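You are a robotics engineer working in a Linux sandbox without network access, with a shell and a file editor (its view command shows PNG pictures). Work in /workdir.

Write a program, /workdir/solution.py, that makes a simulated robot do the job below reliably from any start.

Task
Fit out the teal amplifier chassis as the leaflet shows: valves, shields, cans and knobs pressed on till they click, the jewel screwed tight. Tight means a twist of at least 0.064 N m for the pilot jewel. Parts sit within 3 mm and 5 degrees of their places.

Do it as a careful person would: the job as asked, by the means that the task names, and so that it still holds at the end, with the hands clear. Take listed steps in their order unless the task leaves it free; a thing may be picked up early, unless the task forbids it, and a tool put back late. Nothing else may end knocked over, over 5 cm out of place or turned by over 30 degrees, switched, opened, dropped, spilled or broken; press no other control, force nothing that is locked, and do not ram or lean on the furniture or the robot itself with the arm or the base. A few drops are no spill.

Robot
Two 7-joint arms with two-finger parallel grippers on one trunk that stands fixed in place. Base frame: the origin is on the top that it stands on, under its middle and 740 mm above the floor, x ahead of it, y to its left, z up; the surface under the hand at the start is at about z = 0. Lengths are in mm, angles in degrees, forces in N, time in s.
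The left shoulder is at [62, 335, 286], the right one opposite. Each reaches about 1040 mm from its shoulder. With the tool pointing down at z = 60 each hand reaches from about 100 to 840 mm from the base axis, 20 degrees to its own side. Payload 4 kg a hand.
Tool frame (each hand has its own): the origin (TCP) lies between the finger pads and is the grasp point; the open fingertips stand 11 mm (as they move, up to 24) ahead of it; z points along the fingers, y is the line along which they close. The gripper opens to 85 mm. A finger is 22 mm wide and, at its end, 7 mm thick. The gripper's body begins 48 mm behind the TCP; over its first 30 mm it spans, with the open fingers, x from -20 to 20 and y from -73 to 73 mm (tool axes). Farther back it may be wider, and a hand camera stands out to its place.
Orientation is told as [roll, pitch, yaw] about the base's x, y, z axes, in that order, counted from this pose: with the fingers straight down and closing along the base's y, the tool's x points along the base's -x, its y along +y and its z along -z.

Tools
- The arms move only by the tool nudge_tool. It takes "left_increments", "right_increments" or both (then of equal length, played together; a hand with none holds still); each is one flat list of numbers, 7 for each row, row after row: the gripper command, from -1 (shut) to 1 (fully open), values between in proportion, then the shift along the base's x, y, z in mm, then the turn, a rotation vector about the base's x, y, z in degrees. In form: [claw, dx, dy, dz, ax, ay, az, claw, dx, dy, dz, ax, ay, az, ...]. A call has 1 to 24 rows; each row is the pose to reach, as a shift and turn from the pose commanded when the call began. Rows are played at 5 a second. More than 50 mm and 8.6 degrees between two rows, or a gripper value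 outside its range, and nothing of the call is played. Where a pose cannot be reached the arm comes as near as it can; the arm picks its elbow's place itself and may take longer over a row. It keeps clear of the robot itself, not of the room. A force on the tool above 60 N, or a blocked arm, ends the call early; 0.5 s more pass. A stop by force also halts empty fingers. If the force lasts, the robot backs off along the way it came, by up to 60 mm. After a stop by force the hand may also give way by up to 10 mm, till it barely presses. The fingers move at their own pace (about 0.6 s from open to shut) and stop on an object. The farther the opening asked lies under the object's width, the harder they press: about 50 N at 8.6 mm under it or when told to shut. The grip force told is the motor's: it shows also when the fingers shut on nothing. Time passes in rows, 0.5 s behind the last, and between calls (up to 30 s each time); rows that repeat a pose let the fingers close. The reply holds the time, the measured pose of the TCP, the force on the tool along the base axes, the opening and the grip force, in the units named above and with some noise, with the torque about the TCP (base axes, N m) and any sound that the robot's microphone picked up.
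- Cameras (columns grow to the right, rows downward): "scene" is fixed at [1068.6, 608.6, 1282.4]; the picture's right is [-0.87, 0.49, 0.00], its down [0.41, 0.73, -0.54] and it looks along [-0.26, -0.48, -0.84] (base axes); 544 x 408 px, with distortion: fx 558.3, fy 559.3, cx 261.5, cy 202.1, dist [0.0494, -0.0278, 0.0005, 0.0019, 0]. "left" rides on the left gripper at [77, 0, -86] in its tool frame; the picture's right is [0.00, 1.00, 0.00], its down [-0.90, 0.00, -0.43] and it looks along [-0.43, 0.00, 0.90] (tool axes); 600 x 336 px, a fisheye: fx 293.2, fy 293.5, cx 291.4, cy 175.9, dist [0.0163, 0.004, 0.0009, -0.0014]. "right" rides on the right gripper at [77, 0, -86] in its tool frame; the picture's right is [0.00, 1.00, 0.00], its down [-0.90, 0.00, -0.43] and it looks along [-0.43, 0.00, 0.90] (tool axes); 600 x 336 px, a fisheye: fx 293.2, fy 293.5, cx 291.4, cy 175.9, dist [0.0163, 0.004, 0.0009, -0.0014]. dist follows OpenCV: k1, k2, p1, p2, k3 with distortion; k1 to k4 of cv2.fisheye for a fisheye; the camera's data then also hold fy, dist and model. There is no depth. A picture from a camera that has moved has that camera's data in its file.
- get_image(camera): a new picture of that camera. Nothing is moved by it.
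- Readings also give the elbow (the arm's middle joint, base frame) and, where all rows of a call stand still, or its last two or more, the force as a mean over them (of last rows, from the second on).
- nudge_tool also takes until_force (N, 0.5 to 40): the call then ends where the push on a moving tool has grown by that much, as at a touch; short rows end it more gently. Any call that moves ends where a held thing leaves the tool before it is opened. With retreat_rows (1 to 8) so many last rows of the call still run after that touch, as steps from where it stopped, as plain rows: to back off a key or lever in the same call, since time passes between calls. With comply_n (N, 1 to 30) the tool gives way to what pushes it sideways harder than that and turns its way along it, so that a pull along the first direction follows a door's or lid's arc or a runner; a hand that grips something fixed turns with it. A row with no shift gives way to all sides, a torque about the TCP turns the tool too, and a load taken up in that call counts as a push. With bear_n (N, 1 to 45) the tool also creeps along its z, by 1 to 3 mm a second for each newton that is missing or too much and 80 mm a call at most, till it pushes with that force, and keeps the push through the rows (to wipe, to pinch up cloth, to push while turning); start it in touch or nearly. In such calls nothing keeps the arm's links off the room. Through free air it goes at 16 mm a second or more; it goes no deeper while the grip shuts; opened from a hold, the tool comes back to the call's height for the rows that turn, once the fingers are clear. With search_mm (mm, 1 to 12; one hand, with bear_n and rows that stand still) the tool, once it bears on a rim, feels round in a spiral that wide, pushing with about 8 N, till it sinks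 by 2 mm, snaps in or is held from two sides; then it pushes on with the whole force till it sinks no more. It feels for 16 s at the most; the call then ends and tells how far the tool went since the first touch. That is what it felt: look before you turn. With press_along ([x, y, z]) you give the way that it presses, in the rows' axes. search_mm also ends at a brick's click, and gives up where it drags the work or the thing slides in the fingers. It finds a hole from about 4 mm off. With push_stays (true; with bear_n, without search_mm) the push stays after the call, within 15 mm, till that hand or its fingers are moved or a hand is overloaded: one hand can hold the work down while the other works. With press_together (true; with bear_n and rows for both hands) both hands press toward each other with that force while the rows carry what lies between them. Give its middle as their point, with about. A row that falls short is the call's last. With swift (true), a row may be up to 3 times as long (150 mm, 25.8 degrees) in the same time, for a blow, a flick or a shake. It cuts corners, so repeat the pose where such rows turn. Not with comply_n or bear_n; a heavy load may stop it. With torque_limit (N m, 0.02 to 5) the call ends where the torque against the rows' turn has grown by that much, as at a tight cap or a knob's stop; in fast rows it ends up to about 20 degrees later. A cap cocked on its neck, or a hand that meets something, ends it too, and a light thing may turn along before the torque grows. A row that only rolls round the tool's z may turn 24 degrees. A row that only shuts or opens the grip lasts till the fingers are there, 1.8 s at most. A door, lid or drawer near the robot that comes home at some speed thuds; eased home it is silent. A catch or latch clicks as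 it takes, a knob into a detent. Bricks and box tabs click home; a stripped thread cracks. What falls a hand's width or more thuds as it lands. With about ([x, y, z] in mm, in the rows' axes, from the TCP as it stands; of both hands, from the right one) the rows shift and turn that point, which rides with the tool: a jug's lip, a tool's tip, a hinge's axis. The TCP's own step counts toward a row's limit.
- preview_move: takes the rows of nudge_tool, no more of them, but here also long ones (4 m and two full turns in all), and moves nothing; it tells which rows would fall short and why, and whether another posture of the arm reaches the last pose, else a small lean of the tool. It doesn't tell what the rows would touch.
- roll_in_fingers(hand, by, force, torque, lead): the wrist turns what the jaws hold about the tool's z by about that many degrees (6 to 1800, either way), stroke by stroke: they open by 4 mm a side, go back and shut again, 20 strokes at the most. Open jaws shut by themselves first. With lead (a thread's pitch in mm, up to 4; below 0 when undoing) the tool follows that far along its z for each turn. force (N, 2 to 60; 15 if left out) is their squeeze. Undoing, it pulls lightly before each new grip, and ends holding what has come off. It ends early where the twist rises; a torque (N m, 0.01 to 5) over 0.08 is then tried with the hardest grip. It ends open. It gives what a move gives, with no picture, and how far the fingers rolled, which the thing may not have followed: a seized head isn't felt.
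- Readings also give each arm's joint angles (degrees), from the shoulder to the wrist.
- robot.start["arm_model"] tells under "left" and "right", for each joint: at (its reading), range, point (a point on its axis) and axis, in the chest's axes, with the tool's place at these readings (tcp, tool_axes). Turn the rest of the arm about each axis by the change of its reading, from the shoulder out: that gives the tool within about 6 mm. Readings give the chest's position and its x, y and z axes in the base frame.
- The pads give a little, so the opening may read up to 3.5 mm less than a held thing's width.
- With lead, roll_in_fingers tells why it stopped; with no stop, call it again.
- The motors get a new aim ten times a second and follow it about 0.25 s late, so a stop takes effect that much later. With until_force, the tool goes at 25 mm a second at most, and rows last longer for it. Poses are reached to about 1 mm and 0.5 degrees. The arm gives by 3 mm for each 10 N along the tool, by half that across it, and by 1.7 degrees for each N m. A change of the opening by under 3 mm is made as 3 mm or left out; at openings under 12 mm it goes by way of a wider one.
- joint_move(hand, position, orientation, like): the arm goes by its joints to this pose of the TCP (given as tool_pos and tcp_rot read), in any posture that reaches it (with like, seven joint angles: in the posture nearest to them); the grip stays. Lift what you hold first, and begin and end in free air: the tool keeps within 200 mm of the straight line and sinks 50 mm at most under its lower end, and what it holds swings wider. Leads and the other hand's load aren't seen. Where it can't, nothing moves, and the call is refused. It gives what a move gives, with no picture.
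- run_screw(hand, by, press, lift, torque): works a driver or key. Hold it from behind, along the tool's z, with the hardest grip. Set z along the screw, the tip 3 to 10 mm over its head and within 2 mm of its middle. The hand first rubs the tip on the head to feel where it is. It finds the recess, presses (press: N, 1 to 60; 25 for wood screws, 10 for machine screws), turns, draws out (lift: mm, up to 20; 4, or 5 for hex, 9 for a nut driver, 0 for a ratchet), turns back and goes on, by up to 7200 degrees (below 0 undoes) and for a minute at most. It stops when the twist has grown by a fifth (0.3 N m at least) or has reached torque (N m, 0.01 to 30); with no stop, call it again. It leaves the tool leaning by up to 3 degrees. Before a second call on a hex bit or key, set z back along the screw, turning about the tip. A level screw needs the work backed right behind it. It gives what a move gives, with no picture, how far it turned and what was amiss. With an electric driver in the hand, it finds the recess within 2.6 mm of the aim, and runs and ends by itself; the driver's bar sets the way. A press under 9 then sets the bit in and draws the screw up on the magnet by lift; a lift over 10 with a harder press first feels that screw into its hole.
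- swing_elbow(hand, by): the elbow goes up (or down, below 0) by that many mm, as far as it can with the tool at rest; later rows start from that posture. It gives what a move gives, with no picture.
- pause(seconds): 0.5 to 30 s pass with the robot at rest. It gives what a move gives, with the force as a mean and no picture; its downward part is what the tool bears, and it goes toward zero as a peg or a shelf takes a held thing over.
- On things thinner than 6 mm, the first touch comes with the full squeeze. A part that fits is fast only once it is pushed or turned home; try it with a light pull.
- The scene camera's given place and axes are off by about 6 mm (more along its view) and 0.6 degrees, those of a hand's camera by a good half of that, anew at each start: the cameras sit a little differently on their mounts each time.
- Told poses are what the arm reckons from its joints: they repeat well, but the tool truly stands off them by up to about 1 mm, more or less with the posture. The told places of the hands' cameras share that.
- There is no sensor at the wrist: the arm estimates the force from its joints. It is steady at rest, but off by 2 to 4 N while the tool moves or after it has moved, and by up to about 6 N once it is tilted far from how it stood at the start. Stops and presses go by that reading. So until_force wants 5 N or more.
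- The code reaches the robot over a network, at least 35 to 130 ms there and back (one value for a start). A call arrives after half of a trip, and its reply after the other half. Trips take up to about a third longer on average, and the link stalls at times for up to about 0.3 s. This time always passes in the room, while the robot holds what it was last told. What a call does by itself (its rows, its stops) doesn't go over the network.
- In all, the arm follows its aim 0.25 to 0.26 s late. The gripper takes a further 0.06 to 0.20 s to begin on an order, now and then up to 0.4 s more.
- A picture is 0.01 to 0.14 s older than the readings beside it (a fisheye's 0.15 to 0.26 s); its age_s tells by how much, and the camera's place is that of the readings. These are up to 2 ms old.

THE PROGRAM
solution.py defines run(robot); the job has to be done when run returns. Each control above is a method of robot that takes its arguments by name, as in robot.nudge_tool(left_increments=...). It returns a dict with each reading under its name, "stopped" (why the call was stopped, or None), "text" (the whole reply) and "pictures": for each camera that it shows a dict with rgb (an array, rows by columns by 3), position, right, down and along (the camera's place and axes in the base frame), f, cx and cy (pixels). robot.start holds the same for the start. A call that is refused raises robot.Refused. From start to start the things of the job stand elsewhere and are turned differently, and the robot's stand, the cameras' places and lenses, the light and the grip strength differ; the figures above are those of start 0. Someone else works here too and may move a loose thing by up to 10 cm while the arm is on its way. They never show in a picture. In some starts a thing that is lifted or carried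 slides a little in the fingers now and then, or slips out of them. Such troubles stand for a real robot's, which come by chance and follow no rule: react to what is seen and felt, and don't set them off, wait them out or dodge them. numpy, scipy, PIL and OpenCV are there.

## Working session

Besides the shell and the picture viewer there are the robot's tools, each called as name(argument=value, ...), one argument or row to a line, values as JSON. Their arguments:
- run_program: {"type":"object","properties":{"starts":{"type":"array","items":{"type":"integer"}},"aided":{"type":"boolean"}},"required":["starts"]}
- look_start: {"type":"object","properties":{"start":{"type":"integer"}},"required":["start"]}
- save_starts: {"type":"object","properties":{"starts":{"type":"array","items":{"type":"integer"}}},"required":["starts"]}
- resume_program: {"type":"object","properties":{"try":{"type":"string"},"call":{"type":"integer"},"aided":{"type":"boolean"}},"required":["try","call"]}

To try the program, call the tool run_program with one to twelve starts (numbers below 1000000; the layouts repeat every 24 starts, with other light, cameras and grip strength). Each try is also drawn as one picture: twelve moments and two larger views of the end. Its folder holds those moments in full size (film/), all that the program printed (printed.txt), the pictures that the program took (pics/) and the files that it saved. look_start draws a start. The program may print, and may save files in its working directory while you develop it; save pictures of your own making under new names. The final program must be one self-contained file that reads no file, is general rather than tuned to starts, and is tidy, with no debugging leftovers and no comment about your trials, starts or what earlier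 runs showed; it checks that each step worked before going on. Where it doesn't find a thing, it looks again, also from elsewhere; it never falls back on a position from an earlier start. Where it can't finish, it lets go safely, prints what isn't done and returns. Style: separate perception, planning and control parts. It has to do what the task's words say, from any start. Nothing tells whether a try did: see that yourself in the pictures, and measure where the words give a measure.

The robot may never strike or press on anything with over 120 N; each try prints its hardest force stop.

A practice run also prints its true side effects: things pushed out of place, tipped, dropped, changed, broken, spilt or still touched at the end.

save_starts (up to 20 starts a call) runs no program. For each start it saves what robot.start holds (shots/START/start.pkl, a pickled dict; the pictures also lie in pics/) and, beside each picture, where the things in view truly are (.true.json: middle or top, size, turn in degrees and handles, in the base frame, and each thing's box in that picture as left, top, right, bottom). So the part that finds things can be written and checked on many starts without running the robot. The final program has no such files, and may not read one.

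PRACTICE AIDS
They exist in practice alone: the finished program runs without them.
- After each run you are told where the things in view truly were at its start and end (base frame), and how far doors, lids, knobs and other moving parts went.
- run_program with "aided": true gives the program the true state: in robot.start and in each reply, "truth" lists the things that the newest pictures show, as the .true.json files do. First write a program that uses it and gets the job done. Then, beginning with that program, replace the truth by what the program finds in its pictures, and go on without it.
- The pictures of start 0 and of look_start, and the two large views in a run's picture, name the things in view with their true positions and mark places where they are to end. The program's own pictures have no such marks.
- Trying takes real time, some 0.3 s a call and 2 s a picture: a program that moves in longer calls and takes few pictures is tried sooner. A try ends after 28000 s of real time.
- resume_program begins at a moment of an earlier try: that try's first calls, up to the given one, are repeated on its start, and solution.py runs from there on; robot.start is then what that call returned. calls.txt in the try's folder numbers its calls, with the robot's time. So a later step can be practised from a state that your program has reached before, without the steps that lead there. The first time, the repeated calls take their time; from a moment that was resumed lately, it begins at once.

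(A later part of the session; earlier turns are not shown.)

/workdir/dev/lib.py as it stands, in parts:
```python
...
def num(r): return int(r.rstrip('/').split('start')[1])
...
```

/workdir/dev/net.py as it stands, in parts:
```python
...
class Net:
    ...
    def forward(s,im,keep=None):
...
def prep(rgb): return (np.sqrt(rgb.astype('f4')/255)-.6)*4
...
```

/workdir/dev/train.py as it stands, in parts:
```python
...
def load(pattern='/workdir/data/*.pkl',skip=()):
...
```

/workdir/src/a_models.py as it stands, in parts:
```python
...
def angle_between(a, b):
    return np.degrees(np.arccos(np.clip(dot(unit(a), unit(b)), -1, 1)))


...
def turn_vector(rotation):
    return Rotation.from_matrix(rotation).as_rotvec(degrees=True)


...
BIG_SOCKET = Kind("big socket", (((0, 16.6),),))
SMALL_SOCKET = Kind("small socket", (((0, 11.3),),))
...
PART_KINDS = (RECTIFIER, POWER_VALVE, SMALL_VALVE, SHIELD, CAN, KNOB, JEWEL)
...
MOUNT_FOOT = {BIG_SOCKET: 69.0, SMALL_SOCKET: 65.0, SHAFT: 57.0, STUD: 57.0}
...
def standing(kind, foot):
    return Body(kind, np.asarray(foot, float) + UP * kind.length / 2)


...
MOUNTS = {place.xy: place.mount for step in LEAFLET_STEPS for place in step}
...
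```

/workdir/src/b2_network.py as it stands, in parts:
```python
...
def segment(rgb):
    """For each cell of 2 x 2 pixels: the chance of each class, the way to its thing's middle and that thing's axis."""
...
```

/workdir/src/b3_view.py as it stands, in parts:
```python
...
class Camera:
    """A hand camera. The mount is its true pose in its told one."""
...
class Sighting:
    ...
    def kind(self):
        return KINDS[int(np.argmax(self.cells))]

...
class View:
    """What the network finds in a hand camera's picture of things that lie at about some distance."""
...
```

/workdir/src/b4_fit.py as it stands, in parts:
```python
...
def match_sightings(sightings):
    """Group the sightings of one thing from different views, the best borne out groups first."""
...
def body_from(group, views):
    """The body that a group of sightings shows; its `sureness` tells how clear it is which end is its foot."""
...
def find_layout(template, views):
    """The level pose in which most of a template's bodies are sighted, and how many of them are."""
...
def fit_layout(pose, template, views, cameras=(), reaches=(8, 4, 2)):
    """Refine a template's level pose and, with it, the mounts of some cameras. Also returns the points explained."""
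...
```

```bash
cd /workdir && cat dev/lib.py dev/net.py dev/train.py dev/export.py dev/tr.sh
```

```text
import glob,sys,pickle,os,time
for _f in sorted(glob.glob('/workdir/src/*.py')): exec(compile(open(_f).read(),_f,'exec'))
def mont(ims,c,out='/workdir/tmp/a.png'):
    h=max(i.shape[0] for i in ims);w=max(i.shape[1] for i in ims)
    M=np.zeros(((len(ims)+c-1)//c*h,c*w,3),np.uint8)
    for k,i in enumerate(ims): M[k//c*h:k//c*h+i.shape[0],k%c*w:k%c*w+i.shape[1]]=i
    cv2.imwrite(out,M[...,::-1])
def told(p):
    return pose_of(p['position'],Rotation.from_matrix(np.column_stack([p['right'],p['down'],p['along']])).as_matrix())
def to_cam(T,P): return (np.asarray(P,float)-T[:3,3])@T[:3,:3]
LENS=Fisheye(dict(f=293.2,fy=293.5,cx=291.4,cy=175.9,dist=np.array([0.0163,0.004,0.0009,-0.0014])))
def proj(T,P): return LENS.project(to_cam(T,P))
def num(r): return int(r.rstrip('/').split('start')[1])
BYNAME={k.name:k for k in KINDS}
def hd(a,t=90): return np.array([np.cos(np.radians(a))*np.sin(np.radians(t)),np.sin(np.radians(a))*np.sin(np.radians(t)),np.cos(np.radians(t))])
"""p4-equivariant U-net with hand-written backward pass (one crop at a time, padded flat layout)"""
import os;os.environ['OPENBLAS_NUM_THREADS']='1'
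import numpy as np,ctypes,glob,cv2
cv2.setNumThreads(0)
_l=ctypes.CDLL(glob.glob(os.path.dirname(np.__file__)+'/../numpy.libs/libscipy_openblas*')[0])
_g=_l.scipy_cblas_sgemm64_;_I=ctypes.c_int64;_P=ctypes.c_void_p;_F=ctypes.c_float
_g.argtypes=[ctypes.c_int]*3+[_I]*3+[_F,_P,_I,_P,_I,_F,_P,_I];_g.restype=None
def conv(x,w,y,beta):
    """y[interior] = conv3x3(x) (+y); x,y padded (H+2,W+2,C) with one spare row; borders of y get garbage"""
    H,W,C=x.shape;O=w.shape[-1];n=(H-3)*W-2;px,pw,py=x.ctypes.data,w.ctypes.data,y.ctypes.data
    m=(n+2)//3;B=max(8,min(m,900000//(3*C*O)))
    for s in range(0,m,B):
        k=min(B,m-s)
        for ph in range(3):
            for r in range(3): _g(101,111,111,k,O,3*C,1.,px+4*C*(r*W+ph+3*s),3*C,pw+4*r*3*C*O,O,1. if r or beta else 0.,py+4*O*(W+1+ph+3*s),3*O)
def wgrad(x,dy,dw):
    H,W,C=x.shape;O=dw.shape[-1];n=(H-3)*W-2;px,pw,py=x.ctypes.data,dw.ctypes.data,dy.ctypes.data
    m=(n+2)//3;B=max(8,min(m,900000//(3*C*O)))
    for s in range(0,m,B):
        k=min(B,m-s)
        for ph in range(3):
            for r in range(3): _g(101,112,111,3*C,O,k,1.,px+4*C*(r*W+ph+3*s),3*C,py+4*O*(W+1+ph+3*s),3*O,1.,pw+4*r*3*C*O,O)

NCLS=17
OPS=(('r',8),('d',12),('r',12),('d',16),('r',16),('d',20),('r',20),('r',20),('u',16),('r',16),('u',12),('r',12),('u',8),('r',8),('r',8))
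def expand(w):
    """free [k,k,I,G,O] -> [k,k,I*G,O*4]"""
    return np.stack([np.rot90(np.roll(w,r,3),r) for r in range(4)],-1).reshape(w.shape[0],w.shape[1],-1,w.shape[-1]*4)
def shapes():
    S=[(4,4,3,1,8)];c=8
    for op,o in OPS: S.append((3,3,c,4,o));c=o
    return S+[(1,1,c,4,NCLS+3) for c in(20,16,12,8)]
# head: fields 0..NCLS-1 logits, NCLS axis z, NCLS+1 offset vector, NCLS+2 axis vector
HEAD=np.zeros((NCLS+3,4,NCLS+5),'f4')
for i in range(NCLS+1): HEAD[i,:,i]=.25
for j in range(2): HEAD[NCLS+1+j,:,NCLS+1+2*j]=[.5,0,-.5,0];HEAD[NCLS+1+j,:,NCLS+2+2*j]=[0,-.5,0,.5]
HEAD=HEAD.reshape(-1,NCLS+5)
IDX=[expand(np.arange(np.prod(s)).reshape(s)) for s in shapes()]
def init(seed=0):
    rng=np.random.default_rng(seed);W=[]
    for s,op in zip(shapes(),'s'+''.join(o for o,_ in OPS)+'hhhh'):
        W.append((rng.normal(size=s)*np.sqrt(2/np.prod(s[:4]))*{'r':.4,'u':.6,'h':.3}.get(op,1)).astype('f4'))
    return W,[np.zeros(s[-1],'f4') for s in shapes()]
def down(g):
    e,o=g[::2],g[1::2];t=(e+o)*3;t[1:]+=o[:-1];t[0]+=e[0];t[:-1]+=e[1:];t[-1]+=o[-1];return t*np.float32(.25)
class Net:
    def __init__(s,W,B):
        s.W=[np.ascontiguousarray(w.ravel()[i]) for w,i in zip(W,IDX)];s.B=[np.repeat(b,4) for b in B]
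        s.WT=[np.ascontiguousarray(w[::-1,::-1].transpose(0,1,3,2)) for w in s.W];s.H=[w[0,0]@HEAD for w in s.W[-4:]];s.hb=s.B[-1]@HEAD
    def grads(s): return [np.zeros_like(w) for w in s.W],[np.zeros_like(b) for b in s.B]
    def forward(s,im,keep=None):
        h,w=im.shape[0]//2,im.shape[1]//2;p=np.pad(im,((1,1),(1,1),(0,0)))
        col=np.lib.stride_tricks.as_strided(p,(h,w,4,12),(2*p.strides[0],2*p.strides[1],p.strides[0],4)).reshape(-1,48)
        x=(col@s.W[0].reshape(48,-1)+s.B[0]).reshape(h,w,-1);skips=[];tape=[];out=0;R=[]
        for k,(op,_) in enumerate(OPS,1):
            if op=='d':
                skips.append(x);r=np.maximum(x,0);r=r[::2]+r[1::2];a=np.zeros((r.shape[0]+3,r.shape[1]//2+2,r.shape[2]),'f4');a[1:-2,1:-1]=(r[:,::2]+r[:,1::2])*.25
            else:
                a=np.zeros((x.shape[0]+3,x.shape[1]+2,x.shape[2]),'f4');np.maximum(x,0,out=a[1:-2,1:-1])
            y=np.empty(a.shape[:2]+s.B[k].shape,'f4');conv(a,s.W[k],y,0);y=y[1:-2,1:-1]+s.B[k];tape.append((x,a))
            if op=='r': y+=x;x=y
            elif op=='d': x=y
            else:
                r=a[1:-2,1:-1].reshape(-1,a.shape[2]);out=cv2.resize(out+(r@s.H[len(R)]).reshape(y.shape[:2]+(-1,)),None,fx=2,fy=2);R.append(r)
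                sk=skips.pop();x=(sk.reshape(y.shape[0],2,y.shape[1],2,-1)+y[:,None,:,None]).reshape(sk.shape)
        r=np.maximum(x,0).reshape(h*w,-1)
        if keep is not None: keep[:]=[col,tape,r,R]
        return (r@s.H[3]+s.hb).reshape(h,w,-1)+out
    def backward(s,keep,do,G):
        col,tape,r,R=keep;GW,GB=G;h,w=do.shape[:2];dout=do;lv=3;do=do.reshape(h*w,-1)
        GW[-1][0,0]+=(r.T@do)@HEAD.T;GB[-1]+=(np.ones(len(do),'f4')@do)@HEAD.T;g=((do@s.H[3].T)*(r>0)).reshape(h,w,-1);skips=[]
        for k in range(len(OPS),0,-1):
            op=OPS[k-1][0];x,a=tape[k-1];dy=np.zeros(a.shape[:2]+s.B[k].shape,'f4')
            if op=='u':
                skips.append(g);t=g[::2]+g[1::2];dy[1:-2,1:-1]=t[:,::2]+t[:,1::2]
            else: dy[1:-2,1:-1]=g
            wgrad(a,dy,GW[k]);f=dy.reshape(-1,dy.shape[2]);GB[k]+=np.ones(len(f),'f4')@f
            da=np.empty_like(a);conv(dy,s.WT[k],da,0);da=da[1:-2,1:-1]
            if op=='r': g=g+da*(x>0)
            elif op=='u':
                lv-=1;dout=down(down(dout).transpose(1,0,2)).transpose(1,0,2);f=dout.reshape(-1,dout.shape[2])
                GW[lv-4][0,0]+=(R[lv].T@f)@HEAD.T;g=(da+(f@s.H[lv].T).reshape(da.shape))*(x>0)
            else:
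                g=((x>0).reshape(da.shape[0],2,da.shape[1],2,-1)*(da*.25)[:,None,:,None]).reshape(x.shape)+skips.pop()
        g=g.reshape(h*w,-1);GW[0]+=(col.T@g).reshape(GW[0].shape);GB[0]+=np.ones(len(g),'f4')@g
def prep(rgb): return (np.sqrt(rgb.astype('f4')/255)-.6)*4
if __name__=='__main__':
    W,B=init();print(sum(w.size for w in W));B=[b+.1 for b in B];n=Net(W,B);im=np.random.randn(32,48,3).astype('f4')
    o=n.forward(im);o2=np.rot90(n.forward(np.ascontiguousarray(np.rot90(im))),-1)
    print(abs(o[...,:18]-o2[...,:18]).max(),'vec',o[5,5,18:20],o2[5,5,18:20])
    keep=[];d=np.random.randn(*o.shape).astype('f4');n.forward(im,keep);G=n.grads();n.backward(keep,d,G)
    for k in(0,2,6,9,15,16,17,19):
        e=np.random.randn(*W[k].shape).astype('f4')*1e-4;f=lambda s:(Net(W[:k]+[W[k]+s*e]+W[k+1:],B).forward(im)*d).sum(dtype='f8')
        print(k,(f(1)-f(-1))/2,(G[0][k]*e.ravel()[IDX[k]]).sum())
"""train.py out.pkl steps [init.pkl] [lr] [threads] [qat]"""
from net import *
import pickle,sys,time,threading
N=160;BATCH=16
def load(pattern='/workdir/data/*.pkl',skip=()):
    D=[];A=[];Wt=[]
    for f in sorted(glob.glob(pattern)):
        if any(f.endswith(s) for s in skip): continue
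        for s in pickle.load(open(f,'rb')):
            t=s[2];ids=cv2.imdecode(s[1],0);cnt=np.bincount(ids.ravel(),minlength=256)
            for j in range(3,len(t)):
                k=int(t[j,0]);d=t[j,6]
                if d>520 or cnt[j]<40 or not(0<t[j,1]<600 and 0<t[j,2]<336): continue
                w=(1.5,1.2,1.2,1.5,.8,1,2.5,.15,.25,.25,.6,.08,.1,.08)[k-1]*min(1,(260/d)**2)
                if t.shape[1]>8: w*=t[j,8]
                A.append((len(D),j));Wt.append(w)
            D.append(s)
    return D,A,np.cumsum(Wt)/np.sum(Wt)
def sample(data,rng):
    D,A,cum=data;i,j=A[min(np.searchsorted(cum,rng.random()),len(A)-1)];jp,pn,t=D[i][:3];rgb=cv2.imdecode(jp,cv2.IMREAD_COLOR_RGB);ids=cv2.imdecode(pn,0)
    c=t[j,1:3]+0;s=min(np.exp(rng.uniform(np.log(.9),np.log(1.95)))*t[j,6]/293,rng.uniform(1.2,1.5))
    if rng.random()<.15: c=rng.uniform([30,30],[570,300]);s=rng.uniform(.7,1.4)
    c=c+rng.uniform(-42,42,2)/s;c=np.clip(c,[40/s,40/s],[600-40/s,336-40/s])
    a=rng.uniform(0,2*np.pi) if rng.random()<.7 else rng.integers(4)*np.pi/2
    R=np.array([[np.cos(a),-np.sin(a)],[np.sin(a),np.cos(a)]])@np.diag([1,rng.choice([-1,1])])
    M=np.column_stack([R*s,(N-1)/2-s*R@c])
    if s<.8: rgb=cv2.GaussianBlur(rgb,(0,0),.35/s)
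    im=cv2.warpAffine(rgb,M,(N,N),flags=cv2.INTER_LINEAR).astype('f4')/255
    I=cv2.warpAffine(ids,M,(N,N),flags=cv2.INTER_NEAREST,borderValue=255)
    if rng.random()<.25: im=cv2.GaussianBlur(im,(0,0),rng.uniform(.4,1.1))
    g=im.mean(-1,keepdims=True);im=np.maximum(g+(im-g)*np.float32(rng.uniform(.8,1.2)),0)
    im=im**np.float32(np.exp(rng.normal(0,.12)))*np.exp(rng.normal(0,.2)+rng.normal(0,.06,3)).astype('f4')
    if rng.random()<.3: im*=np.exp(cv2.resize(rng.normal(-.1,.3,(4,4)).astype('f4'),(N,N),interpolation=cv2.INTER_CUBIC))[...,None]
    if rng.random()<.3: im+=rng.standard_normal((N,N,3),'f4')*np.float32(rng.uniform(0,.02))
    im=(np.sqrt(np.clip(im,0,1))-np.float32(.6))*4
    cls=np.zeros(256,int);cls[:len(t)]=t[:,0];sub=np.stack([I[::2,::2],I[::2,1::2],I[1::2,::2],I[1::2,1::2]]).reshape(4,-1)
    valid=(sub!=255).all(0);C=cls[sub];top=sub.max(0);fg=np.flatnonzero(valid&(top>2)&((sub==top).sum(0)>=2));k=top[fg]
    px=np.column_stack([fg%(N//2),fg//(N//2)])*2+.5
    tgt=np.column_stack([t[k,5],(t[k,1:3]@M[:,:2].T+M[:,2]-px)/16,t[k,3:5]@R.T]).astype('f4')
    ppm=s*293/np.maximum(t[:,6],1);wi=np.clip(ppm/.8,0,1)**2;area=np.bincount(k,minlength=len(t))
    wr=(wi[k]*np.minimum(12/np.sqrt(area[k]),2)).astype('f4')
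    return im,C,valid,fg,tgt,wr,(cls[k]<=7)|(cls[k]==14)
def loss(o,C,valid,fg,tgt,wr,hasaxis):
    o=o.reshape(-1,o.shape[-1]);z=o[:,:NCLS]-o[:,:NCLS].max(1,keepdims=True);e=np.exp(z);S=e.sum(1,keepdims=True);p=e/S;n=np.arange(len(o))
    w=valid*np.where((C>14).any(0),np.float32(.3),np.float32(1));ce=((np.log(S[:,0])-z[n,C].mean(0))*w).sum()
    for c in C: p[n,c]-=.25
    d=np.zeros_like(o);d[:,:NCLS]=p*w[:,None];r=o[fg,NCLS:]-tgt
    no=np.sqrt((r[:,1:3]**2).sum(1)+.01);na=np.sqrt((r[:,[0,3,4]]**2).sum(1)+.25);g=np.empty_like(r)
    g[:,1:3]=r[:,1:3]/no[:,None]*1.0;g[:,[0,3,4]]=r[:,[0,3,4]]*(hasaxis/na)[:,None]*1.5;d[fg,NCLS:]=g*wr[:,None]
    return d/1000,np.array([ce/1000,(np.hypot(r[:,1],r[:,2])*wr).sum()*16,wr.sum(),(np.linalg.norm(r[:,[0,3,4]],axis=1)*wr*hasaxis).sum(),(wr*hasaxis).sum()])
def ns(g):
    x=g/(np.linalg.norm(g)+1e-12)
    for _ in range(5): a=x.T@x;x=3.4445*x+x@(-4.775*a+2.0315*a@a)
    return x
def steps_of(W): return [np.sqrt((w**2).mean())/(5 if 0<k<len(W)-4 else 24) for k,w in enumerate(W)]
def quant(W): return [(np.clip(np.round(w/q),-127,127)*q).astype('f4') for w,q in zip(W,steps_of(W))]
if __name__=='__main__':
    a=sys.argv+[None]*6;out,steps=a[1],int(a[2]);W,B=pickle.load(open(a[3],'rb')) if a[3] and a[3]!='-' else init();LR=float(a[4] or .015);NT=int(a[5] or 2);QAT=float(a[6] or 0)
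    data=load(skip=os.environ.get('SKIP','').split());print(len(data[0]),len(data[1]),flush=True)
    rngs=[np.random.default_rng() for _ in range(NT)];P=W+B;m=[p*0 for p in P];v=[p*0 for p in P];tot=0;t0=time.time();gn=None
    for it in range(1,steps+1):
        net=Net(quant(W) if it>steps*(1-QAT) else W,B);res=[None]*NT
        def work(q):
            G=net.grads();st=0
            for _ in range(BATCH//NT):
                s=sample(data,rngs[q]);keep=[];o=net.forward(s[0],keep);d,l=loss(o,*s[1:]);net.backward(keep,d.reshape(o.shape),G);st=st+l
            res[q]=(G,st)
        th=[threading.Thread(target=work,args=(q,)) for q in range(1,NT)];[t.start() for t in th];work(0);[t.join() for t in th]
        tot=tot+sum(r[1] for r in res);f=min(it/100,1,(1-(it-1)/steps)/.7+.01)
        G=[np.bincount(IDX[k].ravel(),sum(r[0][0][k] for r in res).ravel()).reshape(W[k].shape).astype('f4') for k in range(len(W))]+[sum(r[0][1][k] for r in res).reshape(-1,4).sum(1) for k in range(len(W))]
        n=np.sqrt(sum((g**2).sum() for g in G));gn=n if gn is None else gn;clip=np.float32(min(1,2*gn/n));gn=.98*gn+.02*min(n,2*gn)
        for k,(p,g) in enumerate(zip(P,G)):
            g=g*clip
            if 0<k<len(W)-4:
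                m[k]=.92*m[k]+g;u=ns((g+.92*m[k]).ravel()[IDX[k]].reshape(-1,p.shape[-1]*4))
                p*=np.float32(1-LR*f*.025);p-=np.float32(LR*f)*u.reshape(p.shape+(4,))[...,0]
            else:
                m[k]=.9*m[k]+.1*g;v[k]=.99*v[k]+.01*g*g;p-=(LR*f*.5*(m[k]/(1-.9**it))/(np.sqrt(v[k]/(1-.99**it))+1e-8)).astype('f4')
        if it%250==0 or it==steps or it==20:
            k=250 if it>20 else 20;print(it,int(time.time()-t0),'ce %.4f off %.2f axis %.3f'%(tot[0]/k/BATCH,tot[1]/tot[2],tot[3]/tot[4]),flush=True);tot=0
            pickle.dump((quant(W) if it==steps and QAT else W,B),open(out,'wb'))
"""export.py net.pkl -> src/z_weights.py"""
import sys,pickle,lzma,base64,numpy as np
W,B=pickle.load(open(sys.argv[1],'rb'));fine=len(sys.argv)>2;data=b''
for k,(w,b) in enumerate(zip(W,B)):
    q=np.sqrt((w**2).mean())/(5 if 0<k<len(W)-4 else 24)
    u=np.unique(np.abs(w));d=np.diff(u)
    if len(u)<130: q=d.min()
    elif fine: q=np.abs(w).max()/127
    data+=np.r_[q,b].astype('<f4').tobytes()+np.clip(np.round(w/q),-127,127).astype('i1').tobytes()
t=base64.b85encode(lzma.compress(data,filters=[dict(id=lzma.FILTER_LZMA2,lc=0,lp=0,pb=0,preset=9)])).decode()
open('/workdir/src/z_weights.py','w').write('\n\n# The network\'s weights in steps of a size per layer, packed by LZMA and written in base 85.\nWEIGHTS = """\n'+'\n'.join(t[i:i+120] for i in range(0,len(t),120))+'\n"""\n');print(len(t))
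#!/bin/bash
export MALLOC_MMAP_THRESHOLD_=1000000000 MALLOC_TRIM_THRESHOLD_=1000000000 MALLOC_ARENA_MAX=1
cd /workdir; exec nice -n 10 python3 dev/train.py "$@" > "${1%.pkl}.log" 2>&1
```

```bash
cd /workdir && cat dev/label.py dev/mkdata.py dev/head.py dev/calib.py build.py; cat tmp/ev.py
```

```text
"""renders id maps for pictures from a scene of Bodies"""
from lib import *
RAYS=LENS.rays(np.stack(np.meshgrid(np.arange(600.),np.arange(336.)),-1))
LEAF,CLOTH=len(KINDS)+1,len(KINDS)+2
CLOTHP=pickle.load(open('/workdir/tmp/cloth.pkl','rb'))
SOCKET_WALL={BIG_SOCKET:Kind('w',(((0,16.5),(11.9,16.5)),)),SMALL_SOCKET:Kind('w',(((0,11.2),(7.9,11.2)),))}
def cast(body,d):
    """depth of rays d from the origin on a body given in the camera frame"""
    a=body.axis;o=-body.at(0);oh=o@a;dh=d@a;op=o-oh*a;dp=d-dh[:,None]*a
    A0=dot(dp,dp);B0=dp@op;C0=op@op;best=np.full(len(d),np.inf)
    with np.errstate(all='ignore'):
        for piece in body.kind.pieces:
            for h,r in(piece[0],piece[-1]):
                t=(h-oh)/dh;ok=(t>0)&(A0*t*t+2*B0*t+C0<r*r);best=np.where(ok&(t<best),t,best)
            for (h0,r0),(h1,r1) in zip(piece,piece[1:]):
                k=(r1-r0)/(h1-h0);R=r0+k*(oh-h0);A=A0-(k*dh)**2;B=B0-R*k*dh;C=C0-R*R;s=np.sqrt(B*B-A*C)
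                for t in((-B-s)/A,(-B+s)/A):
                    h=oh+t*dh;ok=(t>0)&(h>=h0)&(h<=h1);best=np.where(ok&(t<best),t,best)
    return best
def cast_box(pose,half,d):
    o=-pose[:3,3]@pose[:3,:3];e=(d@pose[:3,:3]).astype('f4')
    with np.errstate(all='ignore'):
        a=(np.float32(-np.array(half)-o))/e;b=np.float32(np.array(half)-o)/e
    lo=np.minimum(a,b).max(-1);hi=np.maximum(a,b).min(-1);return np.where((lo<hi)&(lo>0),lo,np.inf)
def fixed_bodies(chassis,mat):
    B=[standing(m,[*xy,MOUNT_FOOT[m]]).moved(chassis) for xy,m in MOUNTS.items()]
    for x in(-115,-40):
        for y in(-335,-260,260,335): B.append(standing(BIG_RING if y<0 or (x,y)==(-115,260) else SMALL_RING,[mat[0]+x,mat[1]+y,12]))
    for x,ys in((481,(474,446,409,381)),(821,(480,452)),(820,(-432,-460))):
        B+=[Body(LEAD_PLUG,np.array([x-39.5+mat[0]-640,y+mat[1]-10,7.3]),np.array([1.,0,0])) for y in ys]
    return B
def local_frame(d):
    return Rotation.from_rotvec(unit(np.cross(UP,d))*np.arccos(d[2])).as_matrix()
def render(T,rgb,bodies,chassis,mat,leaf,fingers,unsure=()):
    inv=np.linalg.inv(T);ids=np.zeros((336,600),'u1');depth=np.full((336,600),np.inf)
    for m,h in list(CHASSIS_BOXES[:1])+[(m,(h[0],11,h[2])) for m,h in CHASSIS_BOXES[1:]]+[((m[0],m[1],m[2]-1),(h[0]-5,21,h[2]-5)) for m,h in CHASSIS_BOXES[1:]]:
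        depth=np.minimum(depth,cast_box(inv@chassis@pose_of(m,np.eye(3)),h,RAYS))
    depth=np.minimum(depth,cast_box(inv@pose_of([*mat,5.5],np.eye(3)),(158,379,6),RAYS))
    table=[[0]*8,[LEAF]+[0]*7,[CLOTH]+[0]*7]
    L=inv@pose_of([leaf[0],leaf[1],0],turn(UP,leaf[2])@turn([0,1,0],-28))@pose_of([0,0,148.5],np.eye(3))
    t=cast_box(L,(.5,211,148.5),RAYS);m=t<depth;depth[m]=t[m];ids[m]=1
    q=to_cam(T,CLOTHP+[mat[0]-640,mat[1]-10,0]);q=q[unit(q)[:,2]>.2]
    if len(q)>50:
        hull=np.zeros((336,600),'u1');cv2.fillConvexPoly(hull,cv2.convexHull(LENS.project(q).astype('i4')),1)
        dc=np.linalg.norm(q,axis=1).min()+30;k=int(293*22/dc)*2+1;K=cv2.getStructuringElement(2,(k,k))
        f=cv2.blur(rgb,(3,3)).astype('f4')+4;o=cv2.morphologyEx(((f[...,0]>1.7*f[...,1])&(f[...,0]>2.1*f[...,2])).astype('u1'),cv2.MORPH_CLOSE,np.ones((5,5)))
        big=cv2.dilate(hull,K)>0;m=big&((cv2.erode(hull,K)>0)|(o>0))&(dc<depth)
        ids[big&(ids==0)&((f.mean(-1)<45)|(cv2.dilate(m.astype('u1'),np.ones((5,5)))>0)|(hull>0))]=255;ids[m]=2;depth[m&(hull>0)]=dc+40
    walls=[Body(SOCKET_WALL[b.kind],b.centre-UP*(SOCKET_WALL[b.kind].length/2+.1)) for b in bodies if b.kind in SOCKET_WALL]
    for b0 in walls+list(bodies):
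        b=b0.moved(inv);dist=np.linalg.norm(b.centre);d=b.centre/dist;R=np.hypot(b.kind.length/2,b.kind.radius)
        if d[2]<.1 or dist<R: continue
        c=LENS.project(b.centre);w=np.arcsin(R/dist)*293*1.35+2
        x0,x1,y0,y1=int(max(c[0]-w,0)),int(min(c[0]+w+1,600)),int(max(c[1]-w,0)),int(min(c[1]+w+1,336))
        if x0>=x1 or y0>=y1: continue
        t=cast(b,RAYS[y0:y1,x0:x1].reshape(-1,3)).reshape(y1-y0,x1-x0);m=t<depth[y0:y1,x0:x1]
        if not m.any(): continue
        depth[y0:y1,x0:x1][m]=t[m]
        if b.kind.name=='w': ids[y0:y1,x0:x1][m]=0;continue
        if b0 in unsure: continue
        ids[y0:y1,x0:x1][m]=len(table);table.append([KINDS.index(b.kind)+1,*c,*(b.axis@local_frame(d)),dist,m.sum()])
    for b in unsure:
        q=to_cam(T,b.centre)
        if unit(q)[2]>.1: cv2.circle(ids,tuple(LENS.project(q).astype(int).tolist()),int(293*(np.hypot(b.kind.length/2,b.kind.radius)+5)/np.linalg.norm(q)),255,-1)
    ids[fingers]=255
    return ids,np.array(table,'f4')
PAL=np.array([[0,0,0],[255,0,0],[255,0,255],[0,255,255],[255,255,255],[0,80,255],[255,255,0],[255,120,120],[0,255,0],[150,255,0],[255,160,0],[200,0,255],[0,200,120],[120,120,255],[255,0,120],[120,200,255],[255,200,200]],'u1')
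def show(rgb,ids,table,s=1):
    im=cv2.resize(rgb,None,fx=s,fy=s,interpolation=cv2.INTER_CUBIC);I=cv2.resize(ids,None,fx=s,fy=s,interpolation=cv2.INTER_NEAREST_EXACT)
    e=(I!=cv2.erode(I,np.ones((3,3))))&(I>0);cls=np.zeros(256,int);cls[:len(table)]=table[:,0]
    im[e]=np.where((I[e]==255)[:,None],128,PAL[cls[I[e]]]);return im
"""labelled pictures of collection runs -> data/<run>.pkl"""
from label import *
shift=pickle.load(open('/workdir/tmp/matshift.pkl','rb'));leaf=pickle.load(open('/workdir/tmp/leaflet.pkl','rb'))
def pack(rgb,ids,table):
    return (cv2.imencode('.jpg',rgb[...,::-1],[cv2.IMWRITE_JPEG_QUALITY,97,cv2.IMWRITE_JPEG_SAMPLING_FACTOR,cv2.IMWRITE_JPEG_SAMPLING_FACTOR_444])[1],cv2.imencode('.png',ids)[1],table)
def unpack(s): return cv2.imdecode(s[0],1)[...,::-1],cv2.imdecode(s[1],0),s[2]
if __name__=='__main__':
    S=pickle.load(open('/workdir/tmp/scenes.pkl','rb'));os.makedirs('/workdir/data',exist_ok=True)
    for r in sys.argv[1:]:
        n=num(r)%24;sh=pickle.load(open(r+'/shots.pkl','rb'));c=pickle.load(open(r+'/cal.pkl','rb'));mat=np.add((640,10),shift[n])
        B=[Body(BYNAME[k],np.array(p,float),a) for k,p,a,_ in S[n]];un=[b for b,s in zip(B,S[n]) if not s[3]];B+=fixed_bodies(c['chassis'],mat);out=[]
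        for i,s in enumerate(sh):
            M=c['mount'][s['side']];T=c['poses'][i] if 'poses' in c else told(s)@M
            out.append(pack(s['rgb'],*render(T,s['rgb'],B,c['chassis'],mat,leaf[n],finger_mask(LENS,M,s['width'],(336,600)),un)))
        pickle.dump(out,open(f'/workdir/data/{os.path.basename(r)}.pkl','wb'))
"""first labels: headings of lying parts by template matching -> tmp/lab0.pkl"""
from lib import *
runs=sorted(glob.glob('/workdir/runs/01[0-2]_*'),key=num)
def crop(v,c,a,L,w,s=1.):
    T,rgb=v;e=unit(np.cross(a,T[:3,3]-c));gx,gy=np.meshgrid(np.arange(-L,L,1/s),np.arange(-w,w,1/s))
    return cv2.remap(rgb,proj(T,c+gx[...,None]*a+gy[...,None]*e).astype('f4'),None,cv2.INTER_LINEAR)
def feat(im):
    f=np.log(im.astype('f4')+15);f=f-f.mean((0,1));g=f.mean(-1,keepdims=True)
    e=np.hypot(cv2.Sobel(f,-1,1,0),cv2.Sobel(f,-1,0,1)).mean(-1,keepdims=True)**.5
    f=np.concatenate([g,(f-g)*2,(e-e.mean())*1.5],-1);f=f+f[::-1];return f/np.linalg.norm(f)
def seen(V,c,n):
    sc=[]
    for T,rgb in V:
        u=proj(T,c);d=T[:3,3]-c
        sc.append((50<u[0]<550 and 35<u[1]<175)*unit(d)[2]**2/np.linalg.norm(d))
    return [V[i] for i in np.argsort(sc)[::-1][:n] if sc[i]>0]
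def load(r):
    sh=pickle.load(open(r+'/shots.pkl','rb'));c=pickle.load(open(r+'/cal.pkl','rb'))
    return sh,[(told(s)@c['mount'][s['side']],s['rgb']) for s in sh]
dims=lambda k:(k.length/2+8,k.radius+6)
if __name__=='__main__':
    parts=[]
    for r in runs:
        sh,V=load(r)
        for i,t in enumerate(sh[0]['truth'][1:]):
            k=BYNAME[t['name']];c=np.array(t['centre']);last=[x for x in sh[-1]['truth'] if x['name']==t['name']]
            mv=min(np.linalg.norm(c-x['centre']) for x in last)
            if mv>.1: print('moved',num(r),t['name'],mv)
            parts.append(dict(run=num(r),i=i,kind=k.name,c=c,tilt=t['tilt'],yaw=t['yaw'],V=seen(V,c,3),head=0.))
    seeds={'power valve':([510,-462],46),'rectifier valve':([614,-441],7),'capacitor can':([567,-335],195),'valve shield':([450,-268],243),'small valve':([671,194],262)}
    for name,(xy,h) in seeds.items():
        P=[p for p in parts if p['kind']==name and p['tilt']>30];k=BYNAME[name]
        p=min((p for p in P if p['run']==0),key=lambda p:np.hypot(*(p['c'][:2]-xy)))
        F=lambda p,h:sum(feat(crop(v,p['c'],hd(h,p['tilt']),*dims(k))) for v in p['V'])/max(len(p['V']),1)
        tpl=F(p,h)
        for it in range(3):
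            for p in P:
                if not p['V']: continue
                H=p['yaw']+np.array([90,-90.])
                if it==2: H=np.arange(0,360,6.)
                h=max(H,key=lambda h:(F(p,h)*tpl).sum())
                if it==2:
                    h=max(h+np.arange(-4,5),key=lambda h:(F(p,h)*tpl).sum());d=(h-p['yaw'])%180-90
                    if abs(p['tilt']-90)<1 and abs(d)<3: h-=d
                    p['d']=d
                p['head']=h;p['score']=(F(p,h)*tpl).sum()
            tpl=np.mean([F(p,p['head']) for p in P if p['V'] and abs(p['tilt']-90)<4],0)
        ims=[]
        for p in P:
            if not p['V']: print('unseen',p['run'],name);continue
            im=crop(p['V'][0],p['c'],hd(p['head'],p['tilt']),*dims(k),s=170/2/dims(k)[0]).copy()
            cv2.putText(im,f"{p['run']}.{p['i']} {p['tilt']}",(1,10),0,.38,(255,255,0),1);ims.append(im)
        mont(ims,10,f'tmp/h_{name.split()[0]}.png')
    pickle.dump([{k:v for k,v in p.items() if k!='V'} for p in parts],open('tmp/lab0.pkl','wb'))
"""camera mounts + chassis pose of a collection run from the socket rings -> run/cal.pkl"""
from lib import *
from scipy.ndimage import map_coordinates,gaussian_filter
S=np.array([[*xy,*((69,16.6,10) if m is BIG_SOCKET else (65,11.3,6.45))] for xy,m in MOUNTS.items() if m in(BIG_SOCKET,SMALL_SOCKET)],float)
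th=np.linspace(0,2*np.pi,32,endpoint=False);U=np.stack([np.cos(th),np.sin(th),0*th],-1)
def free(uv): return (uv[...,0]>25)&(uv[...,0]<575)&(uv[...,1]>20)&(uv[...,1]<190)
def calib(shots,S=S,fitS=False):
    ch=shots[0]['truth'][0];c0=np.array([*ch['centre'][:2],ch['yaw']])
    T0=[told(s) for s in shots];G=[gaussian_filter(s['rgb'][...,0].astype(float),.5) for s in shots]
    def state(x):
        M={'left':small_pose(x[:6]),'right':small_pose(x[6:12])}
        return [t@M[s['side']] for t,s in zip(T0,shots)],pose_of([c0[0]+x[12],c0[1]+x[13],0],turn(UP,c0[2]+x[14]))
    prior=lambda x:np.r_[x[:3]/8,x[3:6]/.8,x[6:9]/8,x[9:12]/.8,x[12:15]*1.]
    x=np.zeros(15);T,C=state(x);obs=[]
    sh=np.stack(np.meshgrid(np.arange(-16,17),np.arange(-16,17)),-1).reshape(-1,2)
    for i in range(len(shots)):
        for j,s in enumerate(S):
            c=apply(C,[s[:3]])[0];v=T[i][:3,3]-c
            if not free(proj(T[i],c)) or unit(v)[2]<.6 or np.linalg.norm(v)>330: continue
            def m(r):
                q=proj(T[i],c+U*r)[None]+sh[:,None];return map_coordinates(G[i],[q[...,1],q[...,0]],order=1)
            sc=np.minimum(m((s[3]+s[4])/2)-m(s[3]+2.5),m((s[3]+s[4])/2)-m(s[4]-2.5)).mean(1)
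            if sc.max()>45: obs.append((i,j,proj(T[i],c)+sh[sc.argmax()]))
    def res(x):
        T,C=state(x);return np.r_[np.concatenate([proj(T[i],apply(C,[S[j,:3]])[0])-q for i,j,q in obs]),prior(x)]
    r=least_squares(res,x,loss='cauchy',f_scale=1.5);x=r.x
    good=[(i,j) for k,(i,j,q) in enumerate(obs) if np.hypot(*r.fun[2*k:2*k+2])<4]
    for rng in (3,2,1.5):
        T,C=state(x);ob=[]
        for i,j in good:
            s=S[j];c=apply(C,[s[:3]])[0]
            for k,sg in((3,-1),(4,1)):
                a=proj(T[i],c+U*s[k]);n=unit(proj(T[i],c+U*(s[k]+.1))-a);t=np.arange(-rng,rng+.01,.1);q=a[:,None]+n[:,None]*t[None,:,None]
                x0,y0=np.maximum(q.min((0,1)).astype(int)-5,0);x1,y1=q.max((0,1)).astype(int)+6
                g=np.gradient(map_coordinates(G[i][y0:y1,x0:x1],[q[...,1]-y0,q[...,0]-x0],order=3),axis=1)*sg
                m=g.argmax(1);ok=(g.max(1)>1.5)&(m>0)&(m<len(t)-1)&(a[:,1]>2)
                ob.append(np.column_stack([np.tile([i,j,k],(ok.sum(),1)),U[ok],q[np.arange(len(m)),m][ok],n[ok]]))
        ob=np.vstack(ob);I,J,K=ob[:,:3].T.astype(int)
        def res(x):
            T,C=state(x);T=np.array(T)[I];P=apply(C,S[:,:3])[J]+ob[:,3:6]*(S[J,K]+x[15+(shots_right[I]*2+K-3)])[:,None]
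            q=np.einsum('ni,nij->nj',P-T[:,:3,3],T[:,:3,:3])
            return np.r_[dot(LENS.project(q)-ob[:,6:8],ob[:,8:10]),prior(x)]
        shots_right=np.array([s['side']=='right' for s in shots]).astype(int)
        r=least_squares(res,np.r_[x,np.zeros(19-len(x))],loss='soft_l1',f_scale=.4);x=r.x
    T,C=state(x)
    return dict(mount={'left':small_pose(x[:6]),'right':small_pose(x[6:12])},chassis=C,x=x,med=np.median(abs(r.fun)),n=[sum(shots[i]['side']==s for i,j in good) for s in('left','right')],ob=ob,res=r.fun[:len(ob)])
if __name__=='__main__':
    np.set_printoptions(suppress=True,linewidth=200,precision=1)
    for r in sorted(sys.argv[1:],key=num):
        c=calib(pickle.load(open(r+'/shots.pkl','rb')));pickle.dump(c,open(r+'/cal.pkl','wb'))
        print(num(r),c['n'],round(c['med'],2),c['x'],flush=True)
"""build.py [extra files...]: concatenates src/*.py (and dev extras) into solution.py; -o other target"""
import sys,glob
args=sys.argv[1:];out='/workdir/solution.py'
if '-o' in args: i=args.index('-o');out=args[i+1];del args[i:i+2]
open(out,'w').write(''.join(open(f).read() for f in sorted(glob.glob('/workdir/src/*.py')))+''.join('\n'+open(f).read() for f in args))
import sys;sys.path.insert(0,'/workdir/dev')
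from train import *
from label import PAL,mont
np.set_printoptions(suppress=True,precision=2,linewidth=160)
data=load(sys.argv[2] if len(sys.argv)>2 else '/workdir/data/01*_start5.pkl');rng=np.random.default_rng(0);W,B=pickle.load(open(sys.argv[1],'rb'));net=Net(W,B);E=np.zeros((NCLS,7));ims=[]
for i in range(300):
    im,C,valid,fg,tgt,wr,ha=sample(data,rng);o=net.forward(im);f=o.reshape(-1,o.shape[-1]);r=f[fg,NCLS:]-tgt;c=C.max(0)[fg];p=f[:,:NCLS].argmax(1)
    np.add.at(E,c,np.column_stack([wr,wr*np.hypot(r[:,1],r[:,2])*16,wr*abs(r[:,0]),wr*np.hypot(r[:,3],r[:,4]),wr*(p[fg]==c),wr*abs(tgt[:,0]),wr*np.hypot(tgt[:,3],tgt[:,4])]))
    if i<16:
        rgb=((im/4+.6)**2*255).astype('u1');big=lambda a:cv2.resize(a,None,fx=2,fy=2,interpolation=0)
        A=np.full((6400,3),128,'u1');A[fg]=(tgt[:,[3,4,0]]*127+128);P=(o[...,[NCLS+3,NCLS+4,NCLS]].clip(-1,1)*127+128).astype('u1')
        ims.append(np.hstack([rgb,big(PAL[p].reshape(80,80,3)),big(A.reshape(80,80,3)),big(P)]))
for k in range(1,15): print(k,int(E[k,0]),E[k,1:]/max(E[k,0],1))
mont(ims[:12],2)
```

```bash
cd /workdir && cp nets/n4.pkl nets/n4a.pkl && python3 dev/export.py nets/n4a.pkl fine && cat > tmp/t1.py <<'E'
import sys;sys.path.insert(0,'/workdir/dev')
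import net as N
from lib import *
W,B=pickle.load(open('nets/n4a.pkl','rb'));sh=pickle.load(open('runs/011_start5/shots.pkl','rb'))
rgb=np.ascontiguousarray(sh[3]['rgb'][:,:592]);o=N.Net(W,B).forward(N.prep(rgb))
t=time.time();ch,off,ax=segment(rgb);print(time.time()-t);t=time.time();ch,off,ax=segment(rgb);print(time.time()-t,ch.dtype)
e=np.exp(o[...,:17]-o[...,:17].max(-1,keepdims=True));e/=e.sum(-1,keepdims=True)
print(abs(e-ch).max(),abs(o[...,18:20]*8-off).mean(),abs(o[...,[20,21,17]]-ax).mean(),abs(off).mean())
print(sh[3].keys())
E
python3 tmp/t1.py; tail -3 nets/n4.log
```

```text
117370
0.13109302520751953
0.11139130592346191 float32
0.3290615 0.18057348 0.01607216 3.4719033
dict_keys(['position', 'right', 'down', 'along', 'f', 'cx', 'cy', 'fy', 'dist', 'model', 'age_s', 'rgb', 'side', 'tool', 'width', 'truth', 'time'])
1000 381 ce 0.4993 off 5.51 axis 0.626
1250 479 ce 0.4986 off 5.52 axis 0.619
1500 567 ce 0.5007 off 5.41 axis 0.601
```

```bash
cd /workdir && cat > tmp/t1.py <<'E'
import sys;sys.path.insert(0,'/workdir/dev')
import net as N
from lib import *
W,B=pickle.load(open('nets/n4a.pkl','rb'));sh=pickle.load(open('runs/011_start5/shots.pkl','rb'))
print([round(float(abs(w).max()/np.sqrt((w**2).mean())),1) for w in W])
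W=[(np.round(w/(abs(w).max()/127))*(abs(w).max()/127)).astype('f4') for w in W]
rgb=np.ascontiguousarray(sh[3]['rgb'][:,:592]);o=N.Net(W,B).forward(N.prep(rgb))
ch,off,ax=segment(rgb)
e=np.exp(o[...,:17]-o[...,:17].max(-1,keepdims=True));e/=e.sum(-1,keepdims=True)
print(abs(e-ch).max(),abs(o[...,18:20]*8-off).mean(),abs(o[...,[20,21,17]]-ax).mean(),abs(off).mean())
E
python3 tmp/t1.py; tail -3 nets/n4.log
```

```text
[3.4, 6.1, 4.9, 4.4, 4.2, 4.1, 4.1, 6.5, 6.7, 5.1, 7.1, 5.5, 8.4, 4.3, 6.9, 8.8, 7.5, 4.4, 5.9, 4.6]
2.1457672e-06 1.5172885e-06 1.2496996e-07 3.4719033
1000 381 ce 0.4993 off 5.51 axis 0.626
1250 479 ce 0.4986 off 5.52 axis 0.619
1500 567 ce 0.5007 off 5.41 axis 0.601
```

```bash
cd /workdir && cat > tmp/t2.py <<'E'
import sys;sys.path.insert(0,'/workdir/dev')
from lib import *
np.set_printoptions(suppress=True,precision=1,linewidth=180)
S=pickle.load(open('tmp/scenes.pkl','rb'))
for r in sys.argv[1:]:
    sh=pickle.load(open(r+'/shots.pkl','rb'));c=pickle.load(open(r+'/cal.pkl','rb'));n=num(r)%24
    cams={s:Camera() for s in('left','right')}
    t=time.time()
    views=[View(s,cams[s['side']],s['width'],(s['position'][2]-30)/-s['along'][2]) for s in sh];print('views',len(views),time.time()-t)
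    tpl=[standing(m,[*xy,MOUNT_FOOT[m]]) for xy,m in MOUNTS.items()]
    t=time.time();pose,cnt=find_layout(tpl,views);print('find',cnt,time.time()-t,(np.linalg.inv(c['chassis'])@pose)[:2,3],turn_vector((np.linalg.inv(c['chassis'])@pose)[:3,:3]))
    cv=[v for v in views if sum(s.kind in(BIG_SOCKET,SMALL_SOCKET) for s in v.sightings)>=3];print(len(cv))
    t=time.time();pose,ex=fit_layout(pose,tpl,cv,list(cams.values()));d=np.linalg.inv(c['chassis'])@pose;print('fit',ex,time.time()-t,d[:2,3],turn_vector(d[:3,:3]))
    for s in cams:
        d=np.linalg.inv(c['mount'][s])@cams[s].mount;print(s,d[:3,3],turn_vector(d[:3,:3])*10)
    t=time.time();groups,rest=match_sightings([s for v in views for s in v.sightings if s.kind in PART_KINDS]);print('match',len(groups),len(rest),time.time()-t)
    for g in groups:
        t=time.time();b=body_from(g,[s.view for s in g]);k,p,a,sure=min(S[n],key=lambda q:np.linalg.norm(q[1]-b.centre))
        print(f'{b.kind.name:16}{k:16}',len(g),b.centre-p,int(angle_between(a,b.axis)),int(b.tilt),round(b.sureness,1),b.evidence,sure,round(time.time()-t,2))
E
python3 tmp/t2.py runs/011_start5 runs/012_start17
```

```text
views 39 7.332492351531982
find 13 2.3199944496154785 [ 1.7 -0.1] [0.  0.  0.2]
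18
fit 8264 2.1290464401245117 [ 2.  -0.3] [0. 0. 0.]
left [-1.6  0.3 -1.8] [3.5 4.1 2.6]
right [2.2 1.4 1.4] [ 2.6 -2.5 -1.6]
match 33 104 0.8164663314819336
valve shield    valve shield     14 [ 1.6 -1.2 -0.2] 0 89 3.1 767 True 0.09
control knob    control knob     13 [ 1.3 -1.1  0.9] 1 1 11.7 695 True 0.04
small valve     small valve      13 [ 1.7 -0.9 -0.3] 0 90 9.4 531 True 0.09
control knob    control knob     13 [2.  1.4 0.5] 5 5 10.0 461 True 0.05
small valve     small valve      12 [ 2.  -1.1 -0.2] 4 94 8.9 572 True 0.06
capacitor can   capacitor can    14 [1.9 1.  1.2] 5 92 7.1 558 True 0.08
valve shield    valve shield     12 [2.  1.9 1.8] 179 90 2.0 589 True 0.05
pilot jewel     pilot jewel      12 [-0.1 -1.6 -1.3] 13 13 9.3 404 True 0.06
control knob    control knob     11 [ 1.2 -1.2  0. ] 0 0 9.3 584 True 0.03
power valve     power valve      11 [2.9 0.5 0.8] 0 91 11.5 558 True 0.06
rectifier valve rectifier valve  12 [ 2.1  1.2 -1. ] 2 109 10.7 421 True 0.07
capacitor can   capacitor can    11 [ 1.3  0.4 -0. ] 5 94 11.1 518 True 0.05
valve shield    valve shield     11 [ 2.  -0.6 -0.3] 178 88 0.2 587 True 0.06
power valve     power valve      11 [ 1.4 -1.6  1.7] 1 1 7.4 532 True 0.08
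small valve     small valve      11 [ 2.1 -2.3 -2. ] 5 85 4.5 428 True 0.12
control knob    control knob     11 [ 1.8  0.7 -1.1] 1 1 8.8 446 True 0.04
valve shield    valve shield     3 [  7.  -21.3  -9.8] 72 65 0.0 51 True 0.02
capacitor can   power valve      3 [ -7.7 184.8  45. ] 69 94 1.1 15 True 0.02
pilot jewel     valve shield     3 [-198.7 -177.8   83.5] 52 106 0.3 94 True 0.06
capacitor can   power valve      3 [-36.8 215.8  93.7] 44 67 1.1 9 True 0.02
power valve     small valve      2 [-131.5 1199.7   14.3] 28 90 0.1 0 True 0.01
capacitor can   power valve      3 [-20.1 172.5  32.6] 27 112 0.3 47 True 0.05
valve shield    power valve      2 [-284.5  197.5   53.5] 110 137 0.5 0 True 0.0
valve shield    power valve      2 [-146.9  287.3    1. ] 89 84 0.3 16 True 0.02
capacitor can   power valve      2 [ 65.3 130.8  60.5] 4 88 0.5 36 True 0.04
capacitor can   power valve      2 [-141.2    7.3   31.2] 97 97 0.5 22 True 0.03
valve shield    power valve      2 [-558.   446.8   60.9] 113 141 0.6 0 True 0.0
capacitor can   valve shield     2 [-138.3 -199.1    5.8] 109 154 1.5 5 True 0.02
capacitor can   valve shield     2 [-171.8  -99.2   46.8] 58 69 0.2 15 True 0.04
pilot jewel     valve shield     2 [-123.5  -53.3   58.5] 14 102 0.5 21 True 0.03
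capacitor can   power valve      2 [-207.   293.     8.5] 14 88 0.7 12 True 0.04
capacitor can   capacitor can    2 [-1.9 28.7 51.1] 88 78 0.2 32 True 0.03
valve shield    power valve      2 [-566.     2.    57.5] 85 85 0.1 6 True 0.02
views 39 7.402126789093018
find 13 2.813020706176758 [0.3 0.4] [0.  0.  0.3]
21
fit 9615 1.757444143295288 [-0.   0.1] [0.  0.  0.1]
left [ 0.3 -0.2 -0.2] [-0.9 -0.7 -0.9]
right [-0.9  0.9 -0.4] [ 2.2  1.9 -0.3]
match 26 90 1.1060264110565186
valve shield    valve shield     22 [-0.3  0.6 -0.5] 178 91 1.4 1087 True 0.1
control knob    control knob     17 [-0.5  0.3  0.1] 0 0 13.9 659 True 0.07
small valve     small valve      17 [ 0.1  0.2 -0.3] 2 87 13.1 724 True 0.1
small valve     small valve      17 [-0.4  0.4 -1. ] 4 85 11.3 880 True 0.25
power valve     power valve      16 [-0.5 -0.   1. ] 0 0 11.2 863 True 0.13
control knob    control knob     15 [-0.3  1.   0.1] 4 4 12.9 681 True 0.08
valve shield    valve shield     15 [ 0.8 -1.4 -0.3] 1 90 0.1 781 True 0.07
valve shield    valve shield     14 [-0.1  0.2 -0.8] 179 89 0.3 819 True 0.08
capacitor can   capacitor can    15 [-0.2 -1.7  1.4] 5 92 13.5 749 True 0.08
pilot jewel     pilot jewel      14 [0.2 0.1 0.8] 5 5 11.9 520 True 0.04
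control knob    control knob     13 [-0.1 -1.3  0. ] 0 0 10.7 654 True 0.05
rectifier valve rectifier valve  14 [-1.7 -2.4 -0.6] 5 96 10.8 487 True 0.12
control knob    control knob     11 [1.6 0.  4.3] 91 12 4.6 362 True 0.09
small valve     small valve      13 [-0.8  1.5 -1.3] 2 87 7.6 469 True 0.07
power valve     power valve      11 [ 0.1 -0.7  0.3] 1 98 6.7 482 True 0.09
capacitor can   capacitor can    6 [-0.4 -1.7  0.8] 0 91 5.7 280 True 0.03
pilot jewel     capacitor can    3 [-150.   -67.2   34.3] 88 85 0.5 19 True 0.03
valve shield    valve shield     2 [ 20.3 -15.1  11.8] 173 96 0.3 7 True 0.02
valve shield    rectifier valve  3 [-73.2  77.6 104.6] 45 114 0.6 36 True 0.06
control knob    control knob     2 [-1.5 41.4 -3.3] 90 90 0.0 27 True 0.04
capacitor can   rectifier valve  2 [-78.7 161.2  94.5] 31 84 0.9 0 True 0.0
power valve     capacitor can    2 [ 199.  -250.7  102.4] 90 68 0.3 14 True 0.03
valve shield    small valve      2 [-155.    94.9    9.1] 92 62 0.3 41 True 0.05
power valve     rectifier valve  2 [-421.5  258.2   58.8] 128 130 0.6 0 True 0.01
valve shield    small valve      2 [-126.9  -34.9   94.9] 10 88 0.1 32 True 0.03
rectifier valve capacitor can    2 [-172.1 -110.8   32.8] 141 106 0.2 25 True 0.03
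```

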